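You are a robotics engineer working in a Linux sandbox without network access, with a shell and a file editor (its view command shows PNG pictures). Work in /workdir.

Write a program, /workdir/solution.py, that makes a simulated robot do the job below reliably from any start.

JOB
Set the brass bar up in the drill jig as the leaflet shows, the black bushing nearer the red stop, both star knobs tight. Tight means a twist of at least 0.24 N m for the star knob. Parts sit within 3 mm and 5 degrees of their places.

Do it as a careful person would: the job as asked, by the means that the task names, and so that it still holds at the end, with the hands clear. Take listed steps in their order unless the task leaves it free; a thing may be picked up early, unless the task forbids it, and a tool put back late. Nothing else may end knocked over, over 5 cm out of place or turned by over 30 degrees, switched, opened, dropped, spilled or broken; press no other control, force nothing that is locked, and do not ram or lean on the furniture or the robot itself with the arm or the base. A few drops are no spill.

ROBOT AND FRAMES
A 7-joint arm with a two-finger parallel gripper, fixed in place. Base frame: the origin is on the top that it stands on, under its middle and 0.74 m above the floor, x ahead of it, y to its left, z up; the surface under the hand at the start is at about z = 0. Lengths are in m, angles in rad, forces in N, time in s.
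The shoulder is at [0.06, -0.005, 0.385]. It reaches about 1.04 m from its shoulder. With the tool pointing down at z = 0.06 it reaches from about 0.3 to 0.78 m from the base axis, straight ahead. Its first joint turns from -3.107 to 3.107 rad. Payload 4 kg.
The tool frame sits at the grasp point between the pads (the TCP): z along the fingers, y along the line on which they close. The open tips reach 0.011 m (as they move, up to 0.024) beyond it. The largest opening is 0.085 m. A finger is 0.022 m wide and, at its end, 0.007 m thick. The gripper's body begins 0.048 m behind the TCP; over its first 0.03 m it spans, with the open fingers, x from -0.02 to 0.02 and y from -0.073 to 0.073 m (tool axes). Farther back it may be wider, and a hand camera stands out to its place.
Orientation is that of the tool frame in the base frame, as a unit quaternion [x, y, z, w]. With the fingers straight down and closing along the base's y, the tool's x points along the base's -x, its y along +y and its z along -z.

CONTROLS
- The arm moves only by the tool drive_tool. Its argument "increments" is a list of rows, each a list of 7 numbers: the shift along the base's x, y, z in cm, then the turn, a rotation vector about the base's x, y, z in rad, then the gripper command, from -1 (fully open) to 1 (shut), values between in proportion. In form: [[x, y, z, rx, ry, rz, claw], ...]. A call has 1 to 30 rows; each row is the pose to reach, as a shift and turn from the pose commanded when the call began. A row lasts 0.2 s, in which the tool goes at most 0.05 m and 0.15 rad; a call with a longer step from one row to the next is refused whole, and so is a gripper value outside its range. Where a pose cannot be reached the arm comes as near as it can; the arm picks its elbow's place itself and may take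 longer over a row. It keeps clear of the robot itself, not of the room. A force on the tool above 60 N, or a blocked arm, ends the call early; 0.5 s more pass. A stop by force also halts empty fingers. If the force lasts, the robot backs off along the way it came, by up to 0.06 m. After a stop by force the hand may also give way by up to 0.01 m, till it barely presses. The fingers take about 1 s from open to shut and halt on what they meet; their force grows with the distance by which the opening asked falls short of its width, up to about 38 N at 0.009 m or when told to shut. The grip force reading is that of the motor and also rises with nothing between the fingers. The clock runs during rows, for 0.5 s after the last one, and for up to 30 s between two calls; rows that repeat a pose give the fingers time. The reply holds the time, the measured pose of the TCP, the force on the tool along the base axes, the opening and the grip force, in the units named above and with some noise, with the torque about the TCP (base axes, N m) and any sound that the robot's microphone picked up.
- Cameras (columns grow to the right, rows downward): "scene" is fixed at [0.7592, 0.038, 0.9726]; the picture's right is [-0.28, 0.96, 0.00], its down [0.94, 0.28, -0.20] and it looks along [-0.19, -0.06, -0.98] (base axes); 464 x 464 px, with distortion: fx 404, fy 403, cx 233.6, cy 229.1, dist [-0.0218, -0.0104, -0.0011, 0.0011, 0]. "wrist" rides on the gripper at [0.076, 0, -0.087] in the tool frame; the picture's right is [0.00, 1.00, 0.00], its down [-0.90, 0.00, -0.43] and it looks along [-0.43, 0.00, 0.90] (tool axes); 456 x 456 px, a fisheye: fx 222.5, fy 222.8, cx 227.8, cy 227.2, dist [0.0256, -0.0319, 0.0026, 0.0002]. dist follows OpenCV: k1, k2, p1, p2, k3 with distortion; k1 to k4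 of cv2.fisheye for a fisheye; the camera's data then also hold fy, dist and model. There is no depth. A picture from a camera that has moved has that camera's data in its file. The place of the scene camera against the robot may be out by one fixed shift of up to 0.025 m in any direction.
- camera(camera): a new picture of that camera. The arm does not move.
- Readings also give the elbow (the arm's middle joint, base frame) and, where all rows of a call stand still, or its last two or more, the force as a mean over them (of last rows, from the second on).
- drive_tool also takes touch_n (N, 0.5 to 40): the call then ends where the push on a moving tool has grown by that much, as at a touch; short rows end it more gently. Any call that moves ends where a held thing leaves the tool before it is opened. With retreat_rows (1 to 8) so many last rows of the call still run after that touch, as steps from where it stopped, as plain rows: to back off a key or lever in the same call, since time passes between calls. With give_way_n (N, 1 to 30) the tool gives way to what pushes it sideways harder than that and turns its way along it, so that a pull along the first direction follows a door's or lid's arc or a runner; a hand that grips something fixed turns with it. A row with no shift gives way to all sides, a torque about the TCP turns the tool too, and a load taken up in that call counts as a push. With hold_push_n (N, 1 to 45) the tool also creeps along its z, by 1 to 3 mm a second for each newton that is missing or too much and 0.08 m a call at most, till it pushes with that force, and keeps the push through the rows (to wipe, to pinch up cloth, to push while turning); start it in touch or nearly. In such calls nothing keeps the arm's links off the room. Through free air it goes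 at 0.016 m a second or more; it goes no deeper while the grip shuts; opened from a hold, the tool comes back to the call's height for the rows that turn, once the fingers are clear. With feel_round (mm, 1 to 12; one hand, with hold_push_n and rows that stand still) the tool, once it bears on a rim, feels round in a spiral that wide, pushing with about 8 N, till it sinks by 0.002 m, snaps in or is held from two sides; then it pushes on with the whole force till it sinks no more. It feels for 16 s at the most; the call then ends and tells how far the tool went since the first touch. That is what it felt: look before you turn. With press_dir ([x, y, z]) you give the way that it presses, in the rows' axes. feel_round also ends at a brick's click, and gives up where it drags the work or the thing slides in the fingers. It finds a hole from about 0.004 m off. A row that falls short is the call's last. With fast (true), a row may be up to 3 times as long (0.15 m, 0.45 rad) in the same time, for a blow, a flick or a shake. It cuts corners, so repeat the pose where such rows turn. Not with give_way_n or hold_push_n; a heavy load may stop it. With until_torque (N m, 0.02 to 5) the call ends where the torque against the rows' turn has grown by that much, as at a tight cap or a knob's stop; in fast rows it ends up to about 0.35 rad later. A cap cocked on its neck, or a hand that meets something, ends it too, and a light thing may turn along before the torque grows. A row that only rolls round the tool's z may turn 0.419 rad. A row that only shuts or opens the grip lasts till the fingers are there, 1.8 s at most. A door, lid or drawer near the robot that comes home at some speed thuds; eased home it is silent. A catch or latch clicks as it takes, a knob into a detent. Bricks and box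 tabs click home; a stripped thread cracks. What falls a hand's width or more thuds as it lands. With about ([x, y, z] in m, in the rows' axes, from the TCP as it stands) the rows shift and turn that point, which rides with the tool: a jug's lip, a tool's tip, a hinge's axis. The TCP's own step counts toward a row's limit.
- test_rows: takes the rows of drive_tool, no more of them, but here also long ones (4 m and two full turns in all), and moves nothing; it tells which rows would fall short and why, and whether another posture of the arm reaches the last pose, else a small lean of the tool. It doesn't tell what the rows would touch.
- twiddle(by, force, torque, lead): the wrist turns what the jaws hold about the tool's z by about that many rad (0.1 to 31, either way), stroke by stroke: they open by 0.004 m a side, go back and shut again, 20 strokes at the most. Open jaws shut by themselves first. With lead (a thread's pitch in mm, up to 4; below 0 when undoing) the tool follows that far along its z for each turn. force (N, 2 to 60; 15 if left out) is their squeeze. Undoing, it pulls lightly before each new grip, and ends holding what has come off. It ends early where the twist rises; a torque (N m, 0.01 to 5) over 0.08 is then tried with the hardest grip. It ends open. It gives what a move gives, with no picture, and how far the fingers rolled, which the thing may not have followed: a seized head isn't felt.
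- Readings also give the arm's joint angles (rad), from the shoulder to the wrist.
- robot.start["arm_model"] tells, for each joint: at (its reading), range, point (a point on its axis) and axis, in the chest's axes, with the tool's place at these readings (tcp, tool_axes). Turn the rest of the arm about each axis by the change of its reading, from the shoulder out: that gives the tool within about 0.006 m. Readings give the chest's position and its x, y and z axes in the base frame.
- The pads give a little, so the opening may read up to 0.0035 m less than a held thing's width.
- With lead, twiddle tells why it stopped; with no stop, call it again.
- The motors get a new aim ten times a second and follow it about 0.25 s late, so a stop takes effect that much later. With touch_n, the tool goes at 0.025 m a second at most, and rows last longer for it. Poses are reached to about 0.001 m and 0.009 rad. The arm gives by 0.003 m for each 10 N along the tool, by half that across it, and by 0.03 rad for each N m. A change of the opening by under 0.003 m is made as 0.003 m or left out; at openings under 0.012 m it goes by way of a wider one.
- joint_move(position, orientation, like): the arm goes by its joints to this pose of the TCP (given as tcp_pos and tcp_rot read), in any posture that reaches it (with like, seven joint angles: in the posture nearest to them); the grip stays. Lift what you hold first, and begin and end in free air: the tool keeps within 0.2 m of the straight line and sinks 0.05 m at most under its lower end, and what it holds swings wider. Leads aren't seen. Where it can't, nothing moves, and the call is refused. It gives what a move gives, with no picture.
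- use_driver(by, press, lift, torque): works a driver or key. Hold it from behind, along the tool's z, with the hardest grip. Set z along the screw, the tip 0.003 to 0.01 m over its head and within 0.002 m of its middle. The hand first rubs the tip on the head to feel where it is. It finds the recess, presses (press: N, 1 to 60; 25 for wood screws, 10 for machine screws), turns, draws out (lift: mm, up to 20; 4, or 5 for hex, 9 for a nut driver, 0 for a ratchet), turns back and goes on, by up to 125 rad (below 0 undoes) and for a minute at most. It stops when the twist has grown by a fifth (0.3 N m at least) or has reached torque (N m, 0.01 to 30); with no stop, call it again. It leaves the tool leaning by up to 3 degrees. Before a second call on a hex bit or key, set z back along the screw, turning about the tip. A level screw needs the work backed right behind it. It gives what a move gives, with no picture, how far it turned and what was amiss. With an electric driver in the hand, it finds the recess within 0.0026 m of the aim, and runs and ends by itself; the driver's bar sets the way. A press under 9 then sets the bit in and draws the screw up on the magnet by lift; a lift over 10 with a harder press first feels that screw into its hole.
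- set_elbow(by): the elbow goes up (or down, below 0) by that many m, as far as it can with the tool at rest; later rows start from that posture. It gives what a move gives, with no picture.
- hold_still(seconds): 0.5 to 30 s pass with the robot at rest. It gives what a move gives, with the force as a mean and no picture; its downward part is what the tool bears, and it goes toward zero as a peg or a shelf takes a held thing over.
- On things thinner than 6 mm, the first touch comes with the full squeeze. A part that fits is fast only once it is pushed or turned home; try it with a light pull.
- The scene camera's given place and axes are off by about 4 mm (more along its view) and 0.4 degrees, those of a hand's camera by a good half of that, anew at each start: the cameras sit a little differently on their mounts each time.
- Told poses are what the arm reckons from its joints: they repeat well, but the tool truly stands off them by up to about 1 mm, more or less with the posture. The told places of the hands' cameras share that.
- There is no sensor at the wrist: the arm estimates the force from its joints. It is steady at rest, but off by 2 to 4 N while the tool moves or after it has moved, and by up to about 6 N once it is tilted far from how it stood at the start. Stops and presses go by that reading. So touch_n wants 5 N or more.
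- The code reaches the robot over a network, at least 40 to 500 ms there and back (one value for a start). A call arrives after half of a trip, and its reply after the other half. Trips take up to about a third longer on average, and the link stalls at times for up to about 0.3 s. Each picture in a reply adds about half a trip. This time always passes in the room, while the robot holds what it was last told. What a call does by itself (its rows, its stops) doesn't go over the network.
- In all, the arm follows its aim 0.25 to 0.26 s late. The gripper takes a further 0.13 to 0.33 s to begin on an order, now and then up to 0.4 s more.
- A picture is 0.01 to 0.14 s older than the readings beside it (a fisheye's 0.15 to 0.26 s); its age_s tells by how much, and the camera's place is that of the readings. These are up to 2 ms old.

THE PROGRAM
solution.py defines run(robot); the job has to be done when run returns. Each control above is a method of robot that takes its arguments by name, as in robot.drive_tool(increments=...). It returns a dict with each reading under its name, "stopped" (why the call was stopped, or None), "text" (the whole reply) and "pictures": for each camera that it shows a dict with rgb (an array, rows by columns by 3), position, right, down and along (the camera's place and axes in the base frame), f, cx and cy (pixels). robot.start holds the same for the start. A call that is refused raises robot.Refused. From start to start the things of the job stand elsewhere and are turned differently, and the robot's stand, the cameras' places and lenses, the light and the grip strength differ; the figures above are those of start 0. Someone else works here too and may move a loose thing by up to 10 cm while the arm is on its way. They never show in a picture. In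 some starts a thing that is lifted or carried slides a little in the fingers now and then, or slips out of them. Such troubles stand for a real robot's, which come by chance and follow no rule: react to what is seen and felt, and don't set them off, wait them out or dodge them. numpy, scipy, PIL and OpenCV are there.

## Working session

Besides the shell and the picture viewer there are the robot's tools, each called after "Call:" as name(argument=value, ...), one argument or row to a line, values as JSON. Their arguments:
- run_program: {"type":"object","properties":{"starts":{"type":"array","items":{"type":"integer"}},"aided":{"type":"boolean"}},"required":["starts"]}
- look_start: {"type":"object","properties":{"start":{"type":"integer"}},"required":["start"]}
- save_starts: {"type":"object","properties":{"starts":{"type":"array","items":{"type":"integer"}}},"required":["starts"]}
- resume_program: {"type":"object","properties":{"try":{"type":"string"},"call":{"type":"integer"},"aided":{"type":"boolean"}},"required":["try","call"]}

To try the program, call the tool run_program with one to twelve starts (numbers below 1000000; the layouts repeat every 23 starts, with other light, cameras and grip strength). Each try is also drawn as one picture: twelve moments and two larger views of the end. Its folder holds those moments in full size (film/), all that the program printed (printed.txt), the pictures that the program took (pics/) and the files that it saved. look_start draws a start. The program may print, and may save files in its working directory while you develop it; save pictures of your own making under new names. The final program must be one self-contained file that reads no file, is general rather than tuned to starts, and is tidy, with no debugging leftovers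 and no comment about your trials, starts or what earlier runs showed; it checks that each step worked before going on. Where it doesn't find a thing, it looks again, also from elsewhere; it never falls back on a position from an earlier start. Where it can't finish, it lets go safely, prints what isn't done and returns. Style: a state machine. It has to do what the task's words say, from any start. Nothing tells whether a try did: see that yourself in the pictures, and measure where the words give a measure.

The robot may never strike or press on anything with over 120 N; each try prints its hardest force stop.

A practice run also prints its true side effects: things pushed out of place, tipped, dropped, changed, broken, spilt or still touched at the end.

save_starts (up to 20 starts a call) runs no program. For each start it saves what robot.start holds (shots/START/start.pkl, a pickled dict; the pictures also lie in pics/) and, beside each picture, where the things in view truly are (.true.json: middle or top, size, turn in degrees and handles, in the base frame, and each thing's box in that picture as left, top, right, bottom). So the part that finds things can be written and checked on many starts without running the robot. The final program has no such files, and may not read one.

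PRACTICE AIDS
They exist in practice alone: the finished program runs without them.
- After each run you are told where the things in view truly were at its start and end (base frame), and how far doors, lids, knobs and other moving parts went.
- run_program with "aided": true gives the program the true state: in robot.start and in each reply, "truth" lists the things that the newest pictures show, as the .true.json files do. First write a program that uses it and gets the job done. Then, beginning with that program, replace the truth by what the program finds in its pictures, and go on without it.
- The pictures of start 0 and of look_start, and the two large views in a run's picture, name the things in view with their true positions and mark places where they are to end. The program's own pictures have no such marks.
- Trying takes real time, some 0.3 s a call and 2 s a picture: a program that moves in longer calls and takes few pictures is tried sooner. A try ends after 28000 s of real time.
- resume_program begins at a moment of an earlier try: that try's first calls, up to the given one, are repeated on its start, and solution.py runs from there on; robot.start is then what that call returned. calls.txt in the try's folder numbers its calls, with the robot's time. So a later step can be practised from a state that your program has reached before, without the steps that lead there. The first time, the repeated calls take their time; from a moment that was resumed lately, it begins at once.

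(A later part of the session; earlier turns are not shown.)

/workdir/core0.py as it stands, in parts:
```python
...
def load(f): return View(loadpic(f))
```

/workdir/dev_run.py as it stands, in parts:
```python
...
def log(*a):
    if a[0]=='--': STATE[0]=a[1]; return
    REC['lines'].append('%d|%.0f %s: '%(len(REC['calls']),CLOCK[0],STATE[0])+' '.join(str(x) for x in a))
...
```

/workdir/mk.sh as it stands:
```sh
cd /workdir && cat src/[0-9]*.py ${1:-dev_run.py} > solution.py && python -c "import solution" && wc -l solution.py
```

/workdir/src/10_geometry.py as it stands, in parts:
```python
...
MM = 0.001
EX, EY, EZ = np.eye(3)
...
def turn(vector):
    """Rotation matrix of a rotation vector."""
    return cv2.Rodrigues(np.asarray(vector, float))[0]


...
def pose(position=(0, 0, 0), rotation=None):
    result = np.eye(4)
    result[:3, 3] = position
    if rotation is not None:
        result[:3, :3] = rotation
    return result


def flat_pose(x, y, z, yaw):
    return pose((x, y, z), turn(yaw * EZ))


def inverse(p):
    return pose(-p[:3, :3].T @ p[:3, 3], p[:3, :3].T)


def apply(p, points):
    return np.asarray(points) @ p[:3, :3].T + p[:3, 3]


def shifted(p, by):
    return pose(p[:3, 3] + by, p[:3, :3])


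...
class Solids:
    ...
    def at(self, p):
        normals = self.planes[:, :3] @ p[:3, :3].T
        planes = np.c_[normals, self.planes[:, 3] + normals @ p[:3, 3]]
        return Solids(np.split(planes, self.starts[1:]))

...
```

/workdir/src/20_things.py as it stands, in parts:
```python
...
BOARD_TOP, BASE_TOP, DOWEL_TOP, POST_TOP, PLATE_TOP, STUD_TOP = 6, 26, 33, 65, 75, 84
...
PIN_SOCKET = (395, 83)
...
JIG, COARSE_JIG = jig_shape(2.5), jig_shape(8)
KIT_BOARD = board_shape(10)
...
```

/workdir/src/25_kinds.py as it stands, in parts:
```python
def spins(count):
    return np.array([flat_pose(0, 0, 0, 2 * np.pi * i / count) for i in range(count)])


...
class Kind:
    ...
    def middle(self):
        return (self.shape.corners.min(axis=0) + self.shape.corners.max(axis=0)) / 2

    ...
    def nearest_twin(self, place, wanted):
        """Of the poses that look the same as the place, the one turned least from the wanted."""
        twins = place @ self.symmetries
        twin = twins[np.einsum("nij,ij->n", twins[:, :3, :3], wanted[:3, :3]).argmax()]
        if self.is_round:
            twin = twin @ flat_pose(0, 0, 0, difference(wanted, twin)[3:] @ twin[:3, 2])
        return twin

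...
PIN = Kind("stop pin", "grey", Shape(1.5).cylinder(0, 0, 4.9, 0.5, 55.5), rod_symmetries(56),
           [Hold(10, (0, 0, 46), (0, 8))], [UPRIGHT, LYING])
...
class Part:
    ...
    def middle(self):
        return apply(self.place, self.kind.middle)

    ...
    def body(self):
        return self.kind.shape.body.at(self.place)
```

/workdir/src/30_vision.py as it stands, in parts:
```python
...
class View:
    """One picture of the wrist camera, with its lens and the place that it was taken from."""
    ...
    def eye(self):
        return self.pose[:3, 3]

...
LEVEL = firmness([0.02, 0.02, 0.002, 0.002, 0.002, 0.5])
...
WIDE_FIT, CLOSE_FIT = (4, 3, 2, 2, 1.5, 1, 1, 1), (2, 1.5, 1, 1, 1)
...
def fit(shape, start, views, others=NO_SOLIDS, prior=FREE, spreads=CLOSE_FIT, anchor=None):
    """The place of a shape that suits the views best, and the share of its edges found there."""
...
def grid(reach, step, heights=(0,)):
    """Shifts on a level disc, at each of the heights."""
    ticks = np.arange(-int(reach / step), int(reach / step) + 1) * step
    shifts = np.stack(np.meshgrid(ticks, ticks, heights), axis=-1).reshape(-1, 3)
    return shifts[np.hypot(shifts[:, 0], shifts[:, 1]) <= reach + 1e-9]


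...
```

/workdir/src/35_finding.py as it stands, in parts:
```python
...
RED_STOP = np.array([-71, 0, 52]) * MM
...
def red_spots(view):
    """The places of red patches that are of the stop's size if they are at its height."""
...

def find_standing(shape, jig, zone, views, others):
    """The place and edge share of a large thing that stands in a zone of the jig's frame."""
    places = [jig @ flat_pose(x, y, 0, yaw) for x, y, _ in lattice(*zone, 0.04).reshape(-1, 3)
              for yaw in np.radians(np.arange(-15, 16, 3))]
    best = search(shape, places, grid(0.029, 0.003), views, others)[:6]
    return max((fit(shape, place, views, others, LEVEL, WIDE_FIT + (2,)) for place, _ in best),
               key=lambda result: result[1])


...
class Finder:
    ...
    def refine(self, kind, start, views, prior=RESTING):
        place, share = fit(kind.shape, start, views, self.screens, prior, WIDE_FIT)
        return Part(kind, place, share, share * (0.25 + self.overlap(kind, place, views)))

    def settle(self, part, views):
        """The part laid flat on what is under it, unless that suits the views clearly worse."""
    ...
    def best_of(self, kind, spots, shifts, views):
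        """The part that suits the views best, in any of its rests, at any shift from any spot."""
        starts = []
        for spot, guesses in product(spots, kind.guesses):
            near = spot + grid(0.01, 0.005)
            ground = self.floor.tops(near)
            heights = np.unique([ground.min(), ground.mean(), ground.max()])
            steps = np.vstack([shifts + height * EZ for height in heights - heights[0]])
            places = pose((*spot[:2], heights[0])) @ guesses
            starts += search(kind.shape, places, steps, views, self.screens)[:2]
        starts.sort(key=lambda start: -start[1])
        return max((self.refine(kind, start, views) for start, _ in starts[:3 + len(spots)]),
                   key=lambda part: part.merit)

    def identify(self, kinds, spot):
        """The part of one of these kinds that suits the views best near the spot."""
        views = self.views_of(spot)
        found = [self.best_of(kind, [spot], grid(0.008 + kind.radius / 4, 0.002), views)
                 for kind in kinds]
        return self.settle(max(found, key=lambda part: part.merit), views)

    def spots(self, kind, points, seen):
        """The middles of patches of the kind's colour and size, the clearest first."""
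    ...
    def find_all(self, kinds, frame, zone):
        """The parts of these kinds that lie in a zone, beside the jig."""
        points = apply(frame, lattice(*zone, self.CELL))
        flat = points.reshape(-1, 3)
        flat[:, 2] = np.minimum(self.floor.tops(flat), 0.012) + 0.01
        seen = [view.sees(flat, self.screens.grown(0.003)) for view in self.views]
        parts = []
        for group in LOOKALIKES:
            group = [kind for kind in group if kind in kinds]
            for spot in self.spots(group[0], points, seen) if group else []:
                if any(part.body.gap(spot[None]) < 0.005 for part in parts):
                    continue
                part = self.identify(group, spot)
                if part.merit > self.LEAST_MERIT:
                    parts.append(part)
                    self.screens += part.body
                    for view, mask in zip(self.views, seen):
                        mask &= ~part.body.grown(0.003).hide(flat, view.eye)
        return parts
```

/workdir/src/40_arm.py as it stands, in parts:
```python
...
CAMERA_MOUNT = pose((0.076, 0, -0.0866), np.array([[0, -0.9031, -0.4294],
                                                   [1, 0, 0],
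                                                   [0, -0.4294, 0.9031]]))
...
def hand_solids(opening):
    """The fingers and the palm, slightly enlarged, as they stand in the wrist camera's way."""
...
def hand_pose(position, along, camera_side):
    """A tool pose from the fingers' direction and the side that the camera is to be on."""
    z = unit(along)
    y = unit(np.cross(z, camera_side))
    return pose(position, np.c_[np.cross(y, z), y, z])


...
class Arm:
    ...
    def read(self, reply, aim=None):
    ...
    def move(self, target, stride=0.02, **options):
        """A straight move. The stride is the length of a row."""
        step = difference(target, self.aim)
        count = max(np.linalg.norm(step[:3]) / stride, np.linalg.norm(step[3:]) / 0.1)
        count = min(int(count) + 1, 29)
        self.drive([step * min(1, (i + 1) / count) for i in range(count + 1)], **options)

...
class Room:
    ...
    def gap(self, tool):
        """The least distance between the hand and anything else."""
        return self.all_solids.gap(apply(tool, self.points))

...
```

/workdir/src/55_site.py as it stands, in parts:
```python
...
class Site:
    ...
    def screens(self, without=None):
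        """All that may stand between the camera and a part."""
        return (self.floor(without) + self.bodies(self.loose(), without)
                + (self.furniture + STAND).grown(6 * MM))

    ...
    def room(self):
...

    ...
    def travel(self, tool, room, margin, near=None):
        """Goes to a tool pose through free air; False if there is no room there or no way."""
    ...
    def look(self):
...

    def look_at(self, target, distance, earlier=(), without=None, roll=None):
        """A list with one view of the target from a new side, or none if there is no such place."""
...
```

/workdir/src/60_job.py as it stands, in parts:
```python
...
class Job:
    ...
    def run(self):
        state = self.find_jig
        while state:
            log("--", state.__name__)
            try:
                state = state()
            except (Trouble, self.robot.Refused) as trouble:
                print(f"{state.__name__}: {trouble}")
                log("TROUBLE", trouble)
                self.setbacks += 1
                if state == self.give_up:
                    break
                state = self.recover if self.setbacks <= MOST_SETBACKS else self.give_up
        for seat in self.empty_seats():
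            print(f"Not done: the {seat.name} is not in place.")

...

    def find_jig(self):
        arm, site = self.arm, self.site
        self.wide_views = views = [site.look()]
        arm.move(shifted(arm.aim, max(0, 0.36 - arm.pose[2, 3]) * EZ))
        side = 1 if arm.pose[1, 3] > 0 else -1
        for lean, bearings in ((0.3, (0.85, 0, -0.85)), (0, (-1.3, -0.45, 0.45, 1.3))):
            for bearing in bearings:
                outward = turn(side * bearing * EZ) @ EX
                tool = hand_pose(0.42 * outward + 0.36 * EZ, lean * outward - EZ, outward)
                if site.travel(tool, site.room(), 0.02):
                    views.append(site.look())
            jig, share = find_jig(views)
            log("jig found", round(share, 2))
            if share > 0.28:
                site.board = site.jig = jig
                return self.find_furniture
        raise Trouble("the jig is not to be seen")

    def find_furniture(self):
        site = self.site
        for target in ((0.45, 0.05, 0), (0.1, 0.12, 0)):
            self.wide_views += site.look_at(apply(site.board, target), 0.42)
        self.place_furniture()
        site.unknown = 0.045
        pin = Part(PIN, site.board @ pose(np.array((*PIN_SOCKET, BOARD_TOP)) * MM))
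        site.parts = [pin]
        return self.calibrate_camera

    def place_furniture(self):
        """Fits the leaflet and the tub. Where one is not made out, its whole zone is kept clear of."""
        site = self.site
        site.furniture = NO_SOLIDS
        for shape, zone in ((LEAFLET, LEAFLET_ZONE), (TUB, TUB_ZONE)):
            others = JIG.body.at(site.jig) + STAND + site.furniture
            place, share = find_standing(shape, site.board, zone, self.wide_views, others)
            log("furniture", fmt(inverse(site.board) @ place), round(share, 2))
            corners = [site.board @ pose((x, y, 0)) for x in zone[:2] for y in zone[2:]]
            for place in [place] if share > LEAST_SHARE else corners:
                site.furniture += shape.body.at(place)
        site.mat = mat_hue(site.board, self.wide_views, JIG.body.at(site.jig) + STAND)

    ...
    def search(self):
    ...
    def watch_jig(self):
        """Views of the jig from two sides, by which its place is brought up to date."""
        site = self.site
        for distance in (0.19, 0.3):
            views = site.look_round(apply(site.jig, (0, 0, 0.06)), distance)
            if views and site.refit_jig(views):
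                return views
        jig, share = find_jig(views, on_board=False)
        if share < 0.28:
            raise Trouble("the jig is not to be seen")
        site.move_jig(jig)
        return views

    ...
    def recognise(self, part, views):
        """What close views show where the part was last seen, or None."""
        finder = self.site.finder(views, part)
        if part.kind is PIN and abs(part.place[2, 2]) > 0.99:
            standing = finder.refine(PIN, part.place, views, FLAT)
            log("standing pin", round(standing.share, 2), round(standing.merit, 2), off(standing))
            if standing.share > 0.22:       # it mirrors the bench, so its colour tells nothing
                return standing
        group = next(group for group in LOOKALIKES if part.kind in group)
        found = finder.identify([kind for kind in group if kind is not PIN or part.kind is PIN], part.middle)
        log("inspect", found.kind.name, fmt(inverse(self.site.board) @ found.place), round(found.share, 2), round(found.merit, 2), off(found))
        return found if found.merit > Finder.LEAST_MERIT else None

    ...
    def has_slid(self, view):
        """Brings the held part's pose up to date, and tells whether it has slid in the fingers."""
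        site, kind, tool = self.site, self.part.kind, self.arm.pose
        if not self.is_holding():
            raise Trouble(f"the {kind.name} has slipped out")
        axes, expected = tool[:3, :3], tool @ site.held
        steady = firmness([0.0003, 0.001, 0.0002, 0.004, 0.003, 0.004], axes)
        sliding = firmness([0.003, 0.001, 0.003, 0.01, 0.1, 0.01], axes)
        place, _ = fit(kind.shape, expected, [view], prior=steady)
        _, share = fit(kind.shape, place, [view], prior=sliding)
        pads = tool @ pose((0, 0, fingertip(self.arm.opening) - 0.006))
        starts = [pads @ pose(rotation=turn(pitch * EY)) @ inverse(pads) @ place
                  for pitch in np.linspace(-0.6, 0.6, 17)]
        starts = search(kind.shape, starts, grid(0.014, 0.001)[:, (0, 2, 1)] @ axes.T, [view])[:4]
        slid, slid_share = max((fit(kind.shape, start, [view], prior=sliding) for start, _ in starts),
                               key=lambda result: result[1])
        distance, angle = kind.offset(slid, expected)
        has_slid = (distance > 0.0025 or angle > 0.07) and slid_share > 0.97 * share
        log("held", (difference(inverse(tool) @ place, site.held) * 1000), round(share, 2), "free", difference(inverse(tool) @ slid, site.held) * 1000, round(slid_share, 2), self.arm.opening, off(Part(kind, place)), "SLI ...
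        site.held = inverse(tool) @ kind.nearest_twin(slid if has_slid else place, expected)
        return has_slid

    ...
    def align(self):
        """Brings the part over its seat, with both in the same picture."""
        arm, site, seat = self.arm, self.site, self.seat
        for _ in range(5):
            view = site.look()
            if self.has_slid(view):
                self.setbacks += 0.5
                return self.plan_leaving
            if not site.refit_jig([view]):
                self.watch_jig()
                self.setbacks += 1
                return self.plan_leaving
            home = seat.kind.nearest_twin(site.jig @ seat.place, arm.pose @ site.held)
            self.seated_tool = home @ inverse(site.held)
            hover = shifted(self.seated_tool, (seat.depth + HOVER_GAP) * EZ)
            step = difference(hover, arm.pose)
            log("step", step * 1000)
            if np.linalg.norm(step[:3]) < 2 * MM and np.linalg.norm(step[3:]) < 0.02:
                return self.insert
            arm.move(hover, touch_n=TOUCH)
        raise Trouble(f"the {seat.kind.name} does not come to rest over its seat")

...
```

View /workdir/o.png

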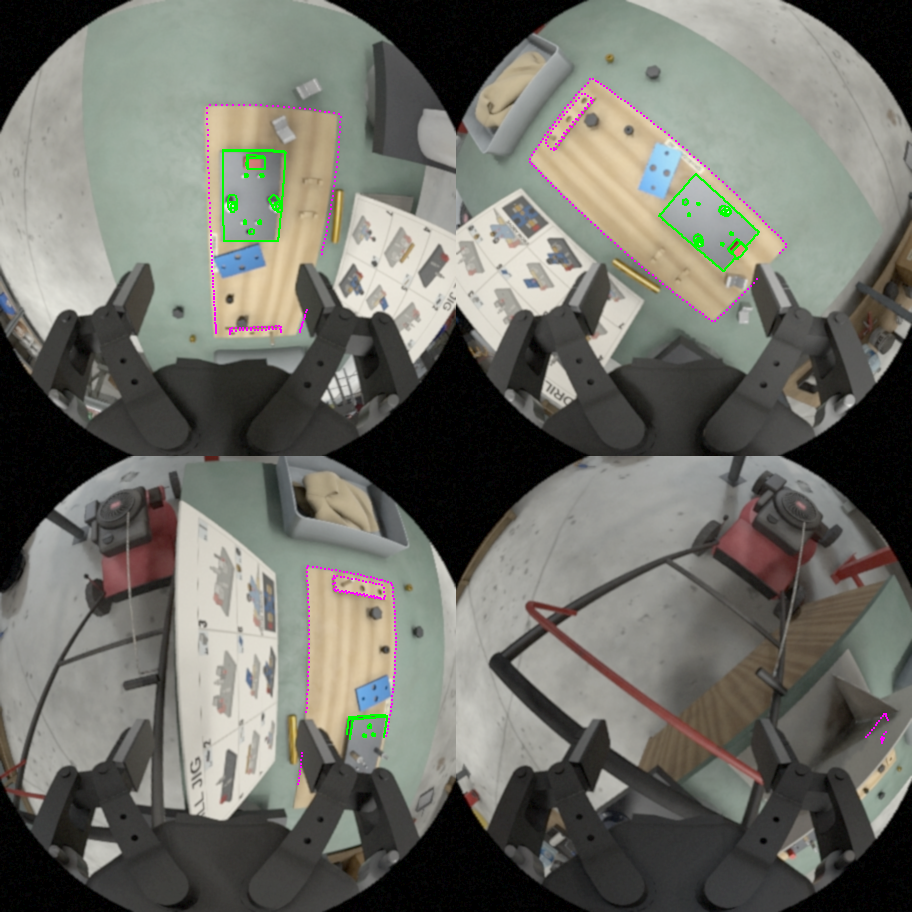

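```bash
cd /workdir && ls shots | tr '\n' ' '; cat > v3.py <<'EOF'
from dv import *
for S in range(23):
    st=pickle.load(open(f'shots/{S}/start.pkl','rb')); T={}
    for f in glob.glob(f'shots/{S}/pics/*.true.json'):
        j=json.load(open(f)); j=j if isinstance(j,list) else j.get('things',j)
        for t in j: T[t['name']]=t
    tool=pose(st['tcp_pos'],Rotation.from_quat(st['tcp_rot']).as_matrix()); pic=st['pictures']['wrist']
    pic={**pic,'position':apply(tool,CAMERA_MOUNT[:3,3])}; v=View(pic,np.eye(4),hand_solids(.085).at(tool))
    t=time.time(); p,s=find_jig([v]); c=T.get('jig base',{}).get('centre',[np.nan]*3); yaw=T.get('jig base',{}).get('yaw',0); J=flat_pose(c[0],c[1],0,np.radians(yaw))
    print(S,np.round(tool[:3,3],2),'jig',np.round(c[:2],2),yaw,'hand in jig',np.round(apply(inverse(J),tool[:3,3])[:2],2),'share %.2f'%s,None if p is None else np.round((p[:2,3]-c[:2])*1000),'%.0fs'%(time.time()-t))
EOF
export OMP_NUM_THREADS=1 OPENBLAS_NUM_THREADS=1; python v3.py
```

```text
0 1 10 11 12 13 14 15 16 17 18 19 2 20 21 22 23 24 25 3 4 46 47 5 6 7 8 9 0 [ 0.51 -0.18  0.34] jig [ 0.44 -0.04] 45.0 hand in jig [-0.05 -0.15] share 0.50 [-3. -1.] 1s
1 [ 0.46 -0.29  0.34] jig [ 0.4  -0.08] 45.0 hand in jig [-0.11 -0.19] share 0.54 [3. 1.] 1s
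2 [ 0.59 -0.05  0.29] jig [ 0.4  -0.08] 45.0 hand in jig [ 0.15 -0.1 ] share 0.35 [1. 1.] 1s
3 [0.45 0.21 0.34] jig [0.34 0.28] 90.0 hand in jig [-0.07 -0.11] share 0.35 [-1. -0.] 1s
4 [ 0.43 -0.37  0.29] jig [nan nan] 0 hand in jig [nan nan] share 0.40 [nan nan] 1s
5 [0.43 0.34 0.29] jig [nan nan] 0 hand in jig [nan nan] share 0.19 [nan nan] 1s
6 [0.54 0.02 0.29] jig [nan nan] 0 hand in jig [nan nan] share 0.09 [nan nan] 2s
7 [ 0.18 -0.38  0.33] jig [ 0.23 -0.34] 0.0 hand in jig [-0.05 -0.04] share 0.38 [ 2. -3.] 1s
8 [ 0.5  -0.2   0.31] jig [ 0.44 -0.04] 45.0 hand in jig [-0.07 -0.16] share 0.55 [-1. -3.] 1s
9 [ 0.54 -0.06  0.3 ] jig [ 0.44 -0.04] 45.0 hand in jig [ 0.06 -0.08] share 0.43 [-1. -2.] 1s
10 [ 0.46 -0.28  0.26] jig [ 0.28 -0.34] 0.0 hand in jig [0.18 0.07] share 0.48 [-1. -0.] 1s
11 [0.33 0.43 0.28] jig [nan nan] 0 hand in jig [nan nan] share 0.47 [nan nan] 1s
12 [ 0.55 -0.02  0.33] jig [nan nan] 0 hand in jig [nan nan] share 0.10 [nan nan] 2s
13 [ 0.5  -0.2   0.36] jig [ 0.28 -0.34] 0.0 hand in jig [0.22 0.14] share 0.36 [-2.  1.] 1s
14 [ 0.49 -0.22  0.32] jig [ 0.28 -0.24] 0.0 hand in jig [0.21 0.02] share 0.40 [-3. -0.] 1s
15 [ 0.5  -0.22  0.33] jig [ 0.44 -0.04] 45.0 hand in jig [-0.08 -0.16] share 0.55 [-2. -1.] 1s
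16 [0.41 0.17 0.27] jig [0.37 0.03] 45.0 hand in jig [0.13 0.07] share 0.37 [-4. -2.] 1s
17 [0.3  0.35 0.29] jig [nan nan] 0 hand in jig [nan nan] share 0.51 [nan nan] 2s
18 [0.53 0.   0.36] jig [nan nan] 0 hand in jig [nan nan] share 0.55 [nan nan] 1s
19 [ 0.38 -0.39  0.33] jig [ 0.28 -0.34] 0.0 hand in jig [ 0.1  -0.04] share 0.46 [-1. -3.] 1s
20 [0.49 0.04 0.33] jig [ 0.31 -0.02] -45.0 hand in jig [0.09 0.17] share 0.55 [-0.  0.] 1s
21 [ 0.55 -0.11  0.27] jig [ 0.44 -0.04] 45.0 hand in jig [ 0.03 -0.13] share 0.50 [-2. -1.] 1s
22 [ 0.55 -0.15  0.34] jig [ 0.4  -0.01] 45.0 hand in jig [ 0.  -0.2] share 0.65 [-3.  2.] 1s
```

```bash
cd /workdir && python - <<'EOF'
p='src/35_finding.py'; s=open(p).read()
a=s.index('def find_jig('); b=s.index('def find_standing(')
s=s[:a]+'''def find_jig(view, on_board=True):
    """The jig's frame and the share of its edges found there; at first, of the board's too."""
    found = [(None, 0)]
    for spot in red_spots(view):
        places = pose(spot) @ spins(120) @ pose(-RED_STOP)
        for place, _ in search(COARSE_JIG, places, grid(0.014, 0.002), [view])[:2]:
            place, share = fit(JIG, place, [view], prior=LEVEL, spreads=WIDE_FIT)
            if on_board:
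                share = min(share, fit(KIT_BOARD, place, [view], JIG.body.at(place), LEVEL, (2, 2))[1])
            found.append((place, share))
    return max(found, key=lambda result: result[1])


'''+s[b:]
s=s.replace("for start, _ in starts[:3 + len(spots)]),","for start, _ in starts[:7 + len(spots) // 4]),")
s=s.replace('''    def identify(self, kinds, spot):
        """The part of one of these kinds that suits the views best near the spot."""
''','''    def identify(self, kinds, spot, last_seen=None):
        """The part of one of these kinds that suits the views best near the spot."""
''').replace('''                 for kind in kinds]
        return self.settle(''','''                 for kind in kinds]
        if last_seen:
            found.append(self.refine(last_seen.kind, last_seen.place, views))
        return self.settle(''')
s=s.replace('''                if any(part.body.gap(spot[None]) < 0.005 for part in parts):
                    continue
                part = self.identify(group, spot)
                if part.merit > self.LEAST_MERIT:
''','''                if any(part.body.gap(spot[None]) < 0.005 for part in parts):
                    continue
                part = self.identify(group, spot)
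                if part.merit > self.LEAST_MERIT and self.screens.gap(part.middle[None]) > 0.002:
''')
open(p,'w').write(s)
p='src/60_job.py'; s=open(p).read()
a=s.index('    def find_jig(self):'); b=s.index('    def place_furniture(')
s=s[:a]+'''    def find_jig(self):
        """Looks from where the hand is, then higher up with the wrist rolled, then from elsewhere."""
        arm, site = self.arm, self.site
        here, view = np.array((*arm.pose[:2, 3], 0.36)), site.look()
        tools = [hand_pose(place, -EZ, turn(roll * EZ) @ place)
                 for place in (here, (0.5, 0, 0.36), (0.35, -0.3, 0.36), (0.4, 0.25, 0.36))
                 for roll in (0, 2, -2)]
        while True:
            jig, share = find_jig(view)
            log("jig found", round(share, 2))
            if share > 0.3:
                site.board, site.jig, self.wide_views = jig, jig, [view]
                return self.find_furniture
            self.rise_to(0.36)
            while tools and not site.travel(tools[0], site.room(), 0.02):
                tools.pop(0)
            if not tools:
                print("The jig is nowhere to be seen.")
                return None
            view = site.look()
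            tools.pop(0)

    def rise_to(self, height):
        if self.arm.pose[2, 3] < height - 0.005:
            self.arm.move(shifted(self.arm.aim, (height - self.arm.pose[2, 3]) * EZ))

    def find_furniture(self):
        site = self.site
        self.rise_to(0.33)
        for target in ((0.47, 0.05, 0), (0.3, 0.1, 0), (0.08, 0.12, 0)):
            self.wide_views += site.look_at(apply(site.board, target), 0.42)
        self.place_furniture()
        site.unknown = 0.045
        site.parts = [Part(PIN, site.board @ pose(np.array((*PIN_SOCKET, BOARD_TOP)) * MM))]
        return self.calibrate_camera

'''+s[b:]
s=s.replace('''        jig, share = find_jig(views, on_board=False)
''','''        jig, share = max((find_jig(view, on_board=False) for view in views),
                         key=lambda result: result[1], default=(None, 0))
''')
s=s.replace("part.kind is PIN], part.middle)","part.kind is PIN], part.middle, part)")
s=s.replace("self.setbacks += 0.5","self.setbacks += 1")
s=s.replace('''        site.held = inverse(tool) @ kind.nearest_twin(slid if''','''        has_slid = False
        site.held = inverse(tool) @ kind.nearest_twin(slid if''')
open(p,'w').write(s)
EOF
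sh mk.sh
```

```text
1961 solution.py
```

Call:
run_program(
  starts=[0,3,6,10],
  aided=true,
)

```text
start 0: the program ran to its end; ended at 1118 s after 385 calls; force stops 0; side effects: none; picture: runs/015_start0/film.png
truly, at the start (base frame, m): vee block middle [0.323, -0.179, 0.02], turned 122.0 degrees; vee block middle [0.296, -0.045, 0.021], turned -23.0 degrees; stop pin middle [0.661, 0.294, 0.034], turned 45.0 degrees; brass bar middle [0.402, 0.206, 0.01], turned -159.0 degrees; bushing plate middle [0.575, 0.041, 0.011], turned 61.0 degrees; black drill bushing middle [0.759, 0.028, 0.011], turned 159.0 degrees; gold drill bushing middle [0.72, 0.296, 0.011], turned -47.0 degrees; star knob middle [0.637, 0.135, 0.019], turned -94.0 degrees; star knob middle [0.609, 0.201, 0.019], turned -179.0 degrees; jig base middle [0.441, -0.044, 0.045], turned 45.0 degrees; jig kit board middle [0.502, 0.078, 0.011], turned 45.0 degrees
truly, at the end (base frame, m): vee block middle [0.471, -0.013, 0.041], turned 44.0 degrees; vee block middle [0.407, -0.075, 0.041], turned 44.0 degrees; brass bar middle [0.402, 0.206, 0.01], turned -159.0 degrees; gold drill bushing middle [0.72, 0.296, 0.011], turned -47.0 degrees; star knob middle [0.637, 0.135, 0.019], turned -94.0 degrees; star knob middle [0.609, 0.201, 0.019], turned -179.0 degrees; washing tub middle [0.845, 0.449, 0.05], turned -45.0 degrees; beige work shorts middle [0.832, 0.458, 0.037], its own corners (two of the hem, then the upper outer ends) [[0.79, 0.431, 0.005], [0.877, 0.352, 0.005], [0.964, 0.419, 0.007], [0.877, 0.543, 0.007]], the middle of its top edge [0.9, 0.419, 0.005], 18% lying open; jig kit board middle [0.502, 0.078, 0.011], turned 45.0 degrees
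truly, parts that move: mower starter handle slides from 0 (shut) to 450 (open) mm: -0 at the start, -0 to -0 on the way, -0 at the end
The brass bar is nowhere to be seen.
Not done: the brass bar is not in place.
Not done: the bushing plate is not in place.
Not done: the black bushing is not in place.
Not done: the gold bushing is not in place.
Not done: the first star knob is not in place.
Not done: the second star knob is not in place.
385|1118 give_up: END ['brass bar', 'bushing plate', 'black bushing', 'gold bushing', 'first star knob', 'second star knob'] cpu 600

start 3: the program ran to its end; ended at 1617 s after 641 calls; force stops 0; side effects: none; picture: runs/015_start3/film.png
truly, at the start (base frame, m): vee block middle [0.409, 0.118, 0.021], turned 5.0 degrees; vee block middle [0.307, 0.123, 0.021], turned -111.0 degrees; stop pin middle [0.26, 0.675, 0.034], turned 90.0 degrees; brass bar middle [0.225, 0.47, 0.016], turned -51.0 degrees; bushing plate middle [0.439, 0.477, 0.01], turned 142.0 degrees; black drill bushing middle [0.323, 0.613, 0.017], turned 6.0 degrees; gold drill bushing middle [0.519, 0.624, 0.011], turned -126.0 degrees; star knob middle [0.337, 0.536, 0.019], turned 102.0 degrees; star knob middle [0.467, 0.594, 0.013], turned -27.0 degrees; jig base middle [0.343, 0.28, 0.045], turned 90.0 degrees; jig kit board middle [0.3, 0.41, 0.011], turned 90.0 degrees
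truly, at the end (base frame, m): vee block middle [0.343, 0.326, 0.041], turned 90.0 degrees; vee block middle [0.342, 0.235, 0.041], turned 90.0 degrees; stop pin middle [0.343, 0.347, 0.04], turned -15.0 degrees; brass bar middle [0.343, 0.28, 0.054], turned -90.0 degrees; bushing plate middle [0.342, 0.281, 0.07], turned 90.0 degrees; black drill bushing middle [0.343, 0.266, 0.076], turned 20.0 degrees; gold drill bushing middle [0.342, 0.296, 0.076], turned 119.0 degrees; star knob middle [0.305, 0.28, 0.088], turned 5.0 degrees; star knob middle [0.381, 0.28, 0.088], turned -169.0 degrees; jig base middle [0.343, 0.28, 0.045], turned 90.0 degrees; jig kit board middle [0.3, 0.41, 0.011], turned 90.0 degrees; drill jig leaflet middle [0.039, 0.478, 0.133], turned 86.0 degrees
truly, parts that move: mower starter handle slides from 0 (shut) to 450 (open) mm: -0 at the start, -0 to -0 on the way, -0 at the end
release: the star knob is not seen in its seat
carry: a move was stopped: the held thing left the tool; the commanded pose is now the measured one
search_jig: the jig is not to be seen
search_jig: the jig is not to be seen
search_jig: the jig is not to be seen
finish: the jig is not to be seen
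finish: the jig is not to be seen
finish: the jig is not to be seen
finish: the jig is not to be seen
finish: the jig is not to be seen
finish: the jig is not to be seen
finish: the jig is not to be seen
finish: the jig is not to be seen
finish: the jig is not to be seen
finish: the jig is not to be seen
641|1616 give_up: END [] cpu 258

start 6: the program ran to its end; ended at 2137 s after 840 calls; force stops 0; side effects: none; picture: runs/015_start6/film.png
truly, at the start (base frame, m): vee block middle [0.14, -0.313, 0.021], turned -48.0 degrees; vee block middle [0.045, -0.28, 0.015], turned 27.0 degrees; stop pin middle [0.675, -0.26, 0.034], turned 0.0 degrees; brass bar middle [0.509, -0.177, 0.016], turned -122.0 degrees; bushing plate middle [0.446, -0.437, 0.01], turned -132.0 degrees; black drill bushing middle [0.591, -0.363, 0.017], turned -77.0 degrees; gold drill bushing middle [0.53, -0.297, 0.017], turned 56.0 degrees; star knob middle [0.587, -0.449, 0.014], turned 25.0 degrees; star knob middle [0.742, -0.326, 0.013], turned 2.0 degrees; drill jig leaflet middle [0.383, 0.004, 0.133], turned 3.0 degrees; mower starter handle middle [0.456, 0.181, 0.029], slid to -0.0 (shut 0.0, open 0.45); mower bail middle [0.31, 0.327, 0.245], turned to -0.0 degrees (shut 0.0, open 36.0); jig kit board middle [0.41, -0.3, 0.011], turned 0.0 degrees
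truly, at the end (base frame, m): vee block middle [0.325, -0.342, 0.041], turned -1.0 degrees; vee block middle [0.235, -0.341, 0.041], turned 179.0 degrees; stop pin middle [0.347, -0.343, 0.04], turned -106.0 degrees; brass bar middle [0.281, -0.342, 0.054], turned -1.0 degrees; bushing plate middle [0.28, -0.342, 0.07], turned 179.0 degrees; black drill bushing middle [0.265, -0.341, 0.076], turned -93.0 degrees; gold drill bushing middle [0.295, -0.342, 0.076], turned 116.0 degrees; star knob middle [0.279, -0.38, 0.088], turned 26.0 degrees; star knob middle [0.281, -0.304, 0.088], turned -86.0 degrees; jig base middle [0.28, -0.342, 0.045], turned -1.0 degrees; jig kit board middle [0.41, -0.299, 0.011], turned 0.0 degrees; drill jig leaflet middle [0.383, 0.004, 0.133], turned 3.0 degrees
truly, parts that move: mower starter handle slides from 0 (shut) to 450 (open) mm: -0 at the start, -0 to -0 on the way, -0 at the end; mower bail turns from 0 (shut) to 36 (open) degrees: -0 at the start, -0 to -0 on the way, -0 at the end
tighten: the star knob does not come tight
tighten: the star knob does not come tight
tighten: the star knob does not come tight
tighten: the star knob does not come tight
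tighten: the star knob does not come tight
tighten: the star knob does not come tight
tighten: the star knob does not come tight
tighten: the star knob does not come tight
tighten: the star knob does not come tight
finish: the jig is not to be seen
finish: the jig is not to be seen
finish: the jig is not to be seen
finish: the jig is not to be seen
finish: the jig is not to be seen
finish: the jig is not to be seen
840|2137 give_up: END [] cpu 231

start 10: the program ran to its end; ended at 1321 s after 567 calls; force stops 0; side effects: none; picture: runs/015_start10/film.png
truly, at the start (base frame, m): vee block middle [0.081, -0.262, 0.015], turned -97.0 degrees; vee block middle [0.143, -0.361, 0.021], turned -158.0 degrees; stop pin middle [0.675, -0.26, 0.034], turned 0.0 degrees; brass bar middle [0.241, -0.136, 0.01], turned -11.0 degrees; bushing plate middle [0.47, -0.372, 0.011], turned -99.0 degrees; black drill bushing middle [0.558, -0.537, 0.011], turned -166.0 degrees; gold drill bushing middle [0.733, -0.483, 0.011], turned -112.0 degrees; star knob middle [0.72, -0.318, 0.013], turned 146.0 degrees; star knob middle [0.59, -0.484, 0.013], turned -135.0 degrees; jig kit board middle [0.41, -0.3, 0.011], turned 0.0 degrees; jig base middle [0.28, -0.343, 0.045], turned 0.0 degrees; drill jig leaflet middle [0.426, 0.01, 0.133], turned 0.0 degrees
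truly, at the end (base frame, m): vee block middle [0.325, -0.342, 0.041], turned 180.0 degrees; vee block middle [0.234, -0.341, 0.041], turned 180.0 degrees; stop pin middle [0.346, -0.342, 0.04], turned -105.0 degrees; brass bar middle [0.279, -0.342, 0.054], turned 180.0 degrees; bushing plate middle [0.279, -0.342, 0.07], turned 179.0 degrees; black drill bushing middle [0.264, -0.342, 0.076], turned 146.0 degrees; gold drill bushing middle [0.293, -0.342, 0.076], turned 82.0 degrees; star knob middle [0.279, -0.304, 0.088], turned -46.0 degrees; star knob middle [0.279, -0.38, 0.088], turned 155.0 degrees; jig base middle [0.279, -0.342, 0.045], turned 0.0 degrees; jig kit board middle [0.41, -0.299, 0.011], turned 0.0 degrees; drill jig leaflet middle [0.426, 0.01, 0.133], turned 0.0 degrees
truly, parts that move: mower starter handle slides from 0 (shut) to 450 (open) mm: -0 at the start, -0 to -0 on the way, -0 at the end
release: the star knob is not seen in its seat
release: the star knob is not seen in its seat
tighten: the star knob does not come tight
finish: the jig is not to be seen
finish: the jig is not to be seen
finish: the jig is not to be seen
finish: the jig is not to be seen
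finish: the jig is not to be seen
finish: the jig is not to be seen
finish: the jig is not to be seen
finish: the jig is not to be seen
finish: the jig is not to be seen
finish: the jig is not to be seen
567|1320 give_up: END [] cpu 169
```

```bash
cd /workdir; grep -A8 "== brass" runs/015_start0/log.txt | cut -c1-250; grep survey runs/015_start0/log.txt | cut -c1-200; echo; sed -n '/== brass/,$p' runs/015_start3/log.txt | grep -vE "found \[\]|home\?|at grasp|closed|lift: lift|step|stroke" | cut -c1-190 | head -100
```

```text
142|272 choose: == brass bar
149|282 search: found []
155|295 search_jig: jig [ 0.3 -0.1  0.  -0.1  0.1 -1.1] 0.55
155|295 search_jig: on jig 0.66 0.16 [-31.7  48.7  15.5] [ 0.1 89.7 -0. ] T[  23.9 -196.5    5.8]/0
162|333 search: found []
168|340 search_jig: jig [ 0.2 -0.1 -0.  -0.1  0.  -0. ] 0.55
168|340 search_jig: on jig 0.64 0.16 [-82.4 -46.1  16.3] [ 0.1 88.8 -0. ] T[  55.  -299.5    7.7]/0
175|378 search: found []
181|392 search_jig: jig [-0.2  0.2  0.  -0.   0.1  0.6] 0.5
41|75 survey: found [('bushi', 0.69, 0.81, 'T[-0.8 -0.2  0.4]/0'), ('vee b', 0.45, 0.45, 'T[-0.8 -0.   0. ]/0'), ('star ', 0.49, 0.49, 'T[-1.6  1.8  0.6]/0'), ('vee b', 0.37, 0.3, 'T[-1.2 -0.3 -2.6]/1

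140|308 choose: == brass bar
147|320 inspect: inspect brass bar [142.9  80.8  15.8] [-30.4  86.2  30.4] 0.46 0.5 T[-0.3 -0.5 -0.3]/0
147|320 plan_grasp: plan 0.94 direct open 0.038 tilts [0. 0.] grip [60.   0.  17.6] [ -0. -90.  -0.]
151|344 pick: hover [ 0.3  0.2 -0.  -0.  -0.   0.1] 0.47
157|354 lift: held [-0.2  0.2 -0.  -0.   0.9 -0.2] 0.47 free [-0.3  0.3  1.6 -0.  27.2 -1.2] 0.47 0.0196 T[-0.1 -0.5 -0.5]/0 
160|358 align: held [-0.1 -0.2 -0.  -0.   1.  -0.8] 0.43 free [ 0.3 -0.2  0.3 -0.1 29.6 -2. ] 0.43 0.0196 T[ 0.2 -0.6  0.5]/0 
160|358 align: jig [0.3 0.4 0.  0.  0.  0.4] 0.39
163|362 align: held [-0.  -0.4 -0.  -0.   0.7 -1.3] 0.38 free [  0.4  -0.4  -5.7   0.  -45.6  -2. ] 0.39 0.0196 T[-0.4 -0.7 -0. ]/0 SLID
163|362 align: jig [-0.3 -0.3  0.   0.   0.  -0. ] 0.37
165|370 insert: down [ 0.   0.5  0.   3.8 -0.   0.7] [0.4 1.1 4. ] None 0.0196
169|376 release: jig [ 0.   0.1  0.  -0.   0.  -0.3] 0.4
169|376 release: seated 0.36 T[0.  0.1 0. ]/0
169|376 choose: == bushing plate
177|388 inspect: inspect bushing plate [197.3 -96.    5.2] [ 4.6 -2.3 52.5] 0.71 0.85 T[ 0.6 -0.1  0.1]/5
177|388 plan_grasp: plan 0.21 direct open 0.076 tilts [5. 0.] grip [ 0.   0.  19.9] [ 127.3 -127.3   -0. ]
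181|403 pick: hover [ 0.1 -0.1 -0.   0.  -0.   1.5] 0.67
187|412 lift: held [ 0.1 -0.1  0.1 -0.  -0.6 -0.7] 0.57 free [-0.  -0.1  0.3 -0.9 -3.8 -1.3] 0.57 0.058 T[-0.1 -0.9  0.2]/5 
191|420 align: held [-0.1  0.3  0.1 -0.   1.   0.7] 0.57 free [-0.2  0.3  0.3 -0.4  0.1  1. ] 0.57 0.058 T[-0.3 -1.   0.6]/0 
191|420 align: jig [-0.1  0.   0.  -0.  -0.1  1.7] 0.59
194|424 align: held [-0.1  0.  -0.  -0.1  0.2  0.6] 0.51 free [-0.1  0.  -0.1 -0.4  1.3  0.8] 0.51 0.058 T[-0.2 -0.7 -0.3]/0 
194|424 align: jig [-0.2  0.   0.   0.  -0.1 -2.1] 0.63
196|431 insert: down [-0.1  0.2 -0.1 -2.2 -1.7  4. ] [-2.3  1.   4.9] None 0.058
200|437 release: jig [ 0.3  0.  -0.   0.  -0.1 -1.1] 0.58
200|437 release: seated 0.61 T[-0.6 -0.9 -0.3]/0
200|437 choose: == black bushing
208|451 inspect: inspect black drill bushing [332.6  20.3   5. ] [ -0.    0.  -89.9] 0.39 0.31 T[ 0.  -0.6 -0.6]/0
208|451 plan_grasp: plan 0.26 direct open 0.038 tilts [0. 0.] grip [ 0.   0.  35.6] [  0. 180.   0.]
212|479 pick: hover [-0.3  0.5  0.  -0.  -0.  -0. ] 0.39
218|489 lift: held [ 0.1  0.3  0.1  0.2 -0.2 -0. ] 0.35 free [-1.4  0.5  2.8  0.9 47.2 -0. ] 0.37 0.02 T[-0.6 -0.4 -0.9]/0 SLID
222|497 align: held [ 0.   0.1  0.  -0.1 -0.2  0. ] 0.3 free [ -1.4   0.    1.4   0.2 -20.4  -0. ] 0.31 0.02 T[-0.3 -0.6 -0.2]/0 
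222|497 align: jig [-0.3  0.2  0.   0.  -0.1  1.9] 0.53
225|501 align: held [-0.1  0.2 -0.   0.2  0.2 -0. ] 0.29 free [  6.4   0.3  -5.6  -0.  108.5  -0. ] 0.26 0.02 T[-0.6 -0.8 -0.4]/0 
225|501 align: jig [ 0.  -0.2 -0.  -0.  -0.1  0.4] 0.6
227|507 insert: down [ 0.4  0.1 -1.  -0.9 -5.5 -0. ] [-0.9  0.6  5.8] None 0.02
231|512 release: jig [ 0.5  0.1  0.   0.  -0.1  0.8] 0.55
231|512 release: seated 0.27 T[-1.  -0.4 -0.6]/0
231|512 choose: == gold bushing
239|532 inspect: inspect gold drill bushing [ 343.8 -175.    -1. ] [ -0.    0.  -89.9] 0.31 0.33 T[-0.7 -0.7 -0.6]/0
239|532 plan_grasp: plan 0.59 direct open 0.038 tilts [10. 10.] grip [ 2.8  0.  37.8] [  -0. -170.   -0.]
244|545 pick: hover [ 0.4  0.5  0.  -0.  -0.  -0. ] 0.44
250|555 lift: held [-0.   0.2  0.   0.3 -0.1 -0.1] 0.39 free [ -2.2   0.1   2.6   0.9 -37.9  -0.2] 0.39 0.02 T[-0.1  0.6  0.4]/0 SLID
254|566 align: held [-0.2 -0.  -0.   0.2  0.1 -0. ] 0.26 free [-2.6 -0.5  3.2 -0.5 49.7  0.1] 0.34 0.02 T[ 0.9  0.  -0.3]/0 SLID
254|566 align: jig [-0.2 -0.1  0.   0.  -0.  -0.8] 0.51
257|570 align: held [-0.1 -0.3 -0.   0.3  0.2 -0. ] 0.36 free [ 0.4 -0.5 -0.3  1.1 53.6 -0.2] 0.37 0.02 T[ 0.7 -0.7 -0.1]/0 
257|570 align: jig [ 0.1  0.1  0.   0.  -0.  -1. ] 0.57
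259|576 insert: down [-0.   0.2 -0.3  0.7 -4.   0.1] [-0.6  0.8  5.1] None 0.02
263|582 release: jig [ 0.1  0.  -0.   0.1 -0.   0.4] 0.5
263|582 release: seated 0.4 T[-0.7 -0.1  0. ]/0
263|582 choose: == first star knob
270|591 inspect: inspect star knob [255.6   5.7   4.9] [ -1.1   0.3 -48.3] 0.35 0.32 T[ 0.4 -0.5 -1.6]/0
270|591 plan_grasp: plan 0.02 direct open 0.05 tilts [1.1 0. ] grip [ 0.   0.  38.8] [  0. 180.   0.]
274|608 pick: hover [ 0.1  0.1 -0.  -0.   0.  -1. ] 0.32
280|618 lift: held [-0.1  0.2  0.   0.1  0.4 -0. ] 0.44 free [-0.9  0.3  1.5  1.4  7.6 -0.6] 0.44 0.0324 T[-0.1 -0.  -1.2]/0 
284|626 align: held [-0.1  0.3  0.   0.1  0.3  0.1] 0.36 free [-1.6  0.2  1.9  0.5 -6.2  0.2] 0.37 0.0324 T[ 0.3 -1.1 -1.7]/1 
284|626 align: jig [-0.2 -0.1 -0.  -0.  -0.   4. ] 0.49
287|630 align: held [-0.2 -0.  -0.  -0.1  0.4  0. ] 0.34 free [-1.6 -0.1  1.7  0.3 -2.8 -0.6] 0.34 0.0324 T[ 0.2 -0.5 -1.5]/1 
287|630 align: jig [-0.1 -0.1 -0.  -0.  -0.  -0.8] 0.5
289|635 insert: down [ 0.5 -0.2  6.1  3.  -0.4 -4.1] [2.5 0.2 1.7] stopped in row 8: th 0.0324
289|635 tighten: window -2.600000000000001 2.350000000000001 0.006108324113177965
365|885 tighten: draw 0.7 38.4 0.0316 [ 1.8 -0.4  1. ] [-0.11, -0.04, 0.5] None
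371|904 tighten: draw -1.25 38.54 0.0324 [ 1.8 -0.2 -0.4] [0.13, 0.08, 0.14] stopped in row 12: the torque grew by the amount asked; the 
375|909 release: jig [-0.1  0.1 -0.   0.   0.  -4.6] 0.44
375|909 release: seated 0.12 T[-0.  -0.2 -0.4]/0
375|909 release: TROUBLE the star knob is not seen in its seat
382|923 inspect: inspect star knob [ 314.6 -124.4   -1. ] [ -0.2  -0.6 -57.1] 0.35 0.34 T[ 0.5  0.  -1.4]/0
382|923 plan_grasp: plan 0.0 [220.  20.   6.] [  -0.    -0.  -179.9] open 0.05 tilts [0.6 0. ] grip [ 0.   0.  38.8] [ 127.3 -127.3   -0. ]
386|936 pick: hover [-0.3 -0.1  0.  -0.   0.   0.3] 0.37
392|947 lift: held [ 0.1  0.1  0.   0.1 -0.6 -0. ] 0.42 free [ -0.2   0.1   0.2   0.2 -16.3  -0.2] 0.42 0.0324 T[-0.2 -0.4 -1.4]/0 
393|950 carry: TROUBLE a move was stopped: the held thing left the tool; the commanded pose is now the measured one
402|966 inspect: inspect star knob [-0.8 38.  73.7] [ -0.9   1.4 -82.1] 0.39 0.34 T[-0.1 -0.7 -1.8]/0
402|966 plan_grasp: plan 0.03 direct open 0.05 tilts [1.5 0. ] grip [ 0.   0.  38.8] [  0. 180.   0.]
406|979 pick: hover [ 0.   0.4 -0.   0.   0.   0.2] 0.39
408|984 tighten: window -2.600000000000001 2.350000000000001 0
412|993 tighten: draw 0.38 0.38 0.0316 [ 1.8  1.8 -0.4] [-0.38, 0.09, 0.05] stopped in row 11: the torque grew by the amount asked; the 
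416|998 release: jig [-0.  -0.1 -0.   0.   0.   4. ] 0.47
416|998 release: seated 0.21 T[ 0.4 -0.3 -1.6]/0
416|998 choose: == second star knob
423|1009 search_jig: TROUBLE the jig is not to be seen
430|1028 search_jig: TROUBLE the jig is not to be seen
437|1038 search_jig: TROUBLE the jig is not to be seen
484|1180 search: found [('black', 0.32, 0.28, 'T[ 73.2 298.1 -60.1]/0')]
517|1253 search: found [('star ', 0.49, 0.45, 'T[-0.1  0.1 -1.2]/0')]
524|1270 inspect: inspect star knob [283.1 -56.3   5.4] [ -1.4  -0.8 -74.7] 0.36 0.34 T[ 0.2 -0.3 -1. ]/0
524|1270 plan_grasp: plan 0.08 direct open 0.05 tilts [1.5 0. ] grip [ 0.   0.  38.8] [ 127.3 -127.3   -0. ]
529|1284 pick: hover [-0.2  0.2 -0.   0.   0.  -0.3] 0.39
535|1294 lift: held [0.2 0.5 0.1 0.3 0.  0. ] 0.38 free [-0.4  0.5  1.3  0.3  8.8 -0.5] 0.37 0.0324 T[ 0.4 -0.2 -1. ]/0 
539|1302 align: held [-0.  -0.4  0.  -0.1 -0.1 -0.1] 0.25 free [ -11.5   -0.4   -2.4    0.4 -600.6   -1.6] 0.35 0.032 T[ 0.6 -0.3 -0.7]/2 SLID
539|1302 align: jig [ 0.1  0.1 -0.   0.  -0.  -3.2] 0.5
542|1306 align: held [ 0.1  0.2  0.   0.1 -0.1 -0.2] 0.24 free [  -6.2    0.3    0.6    0.1 -340.7   -0.3] 0.28 0.032 T[-0.2 -0.1 -1.4]/2 SLID
542|1306 align: jig [-0.2  0.  -0.   0.  -0.  -1. ] 0.58
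544|1311 insert: down [ 0.8  0.4  6.4  1.2  2.  -3.4] [0.6 1.8 1.4] stopped in row 8: th 0.032
544|1311 tighten: window -2.600000000000001 2.350000000000001 0.006427992962749651
620|1566 tighten: draw 0.81 38.51 0.0324 [ 1.3 -0.3  1.5] [-0.16, 0.18, 0.19] None
626|1585 tighten: draw -0.92 38.87 0.0316 [ 1.8 -0.2 -0.2] [-0.2, 0.5, 0.33] stopped in row 25: the torque grew by the amount asked; the 
630|1590 release: jig [-0.4  0.3 -0.   0.   0.  -0.7] 0.52
630|1590 release: seated 0.34 T[-1.3  0.1 -0.4]/0
631|1593 finish: TROUBLE the jig is not to be seen
632|1595 finish: TROUBLE the jig is not to be seen
633|1597 finish: TROUBLE the jig is not to be seen
634|1599 finish: TROUBLE the jig is not to be seen
```

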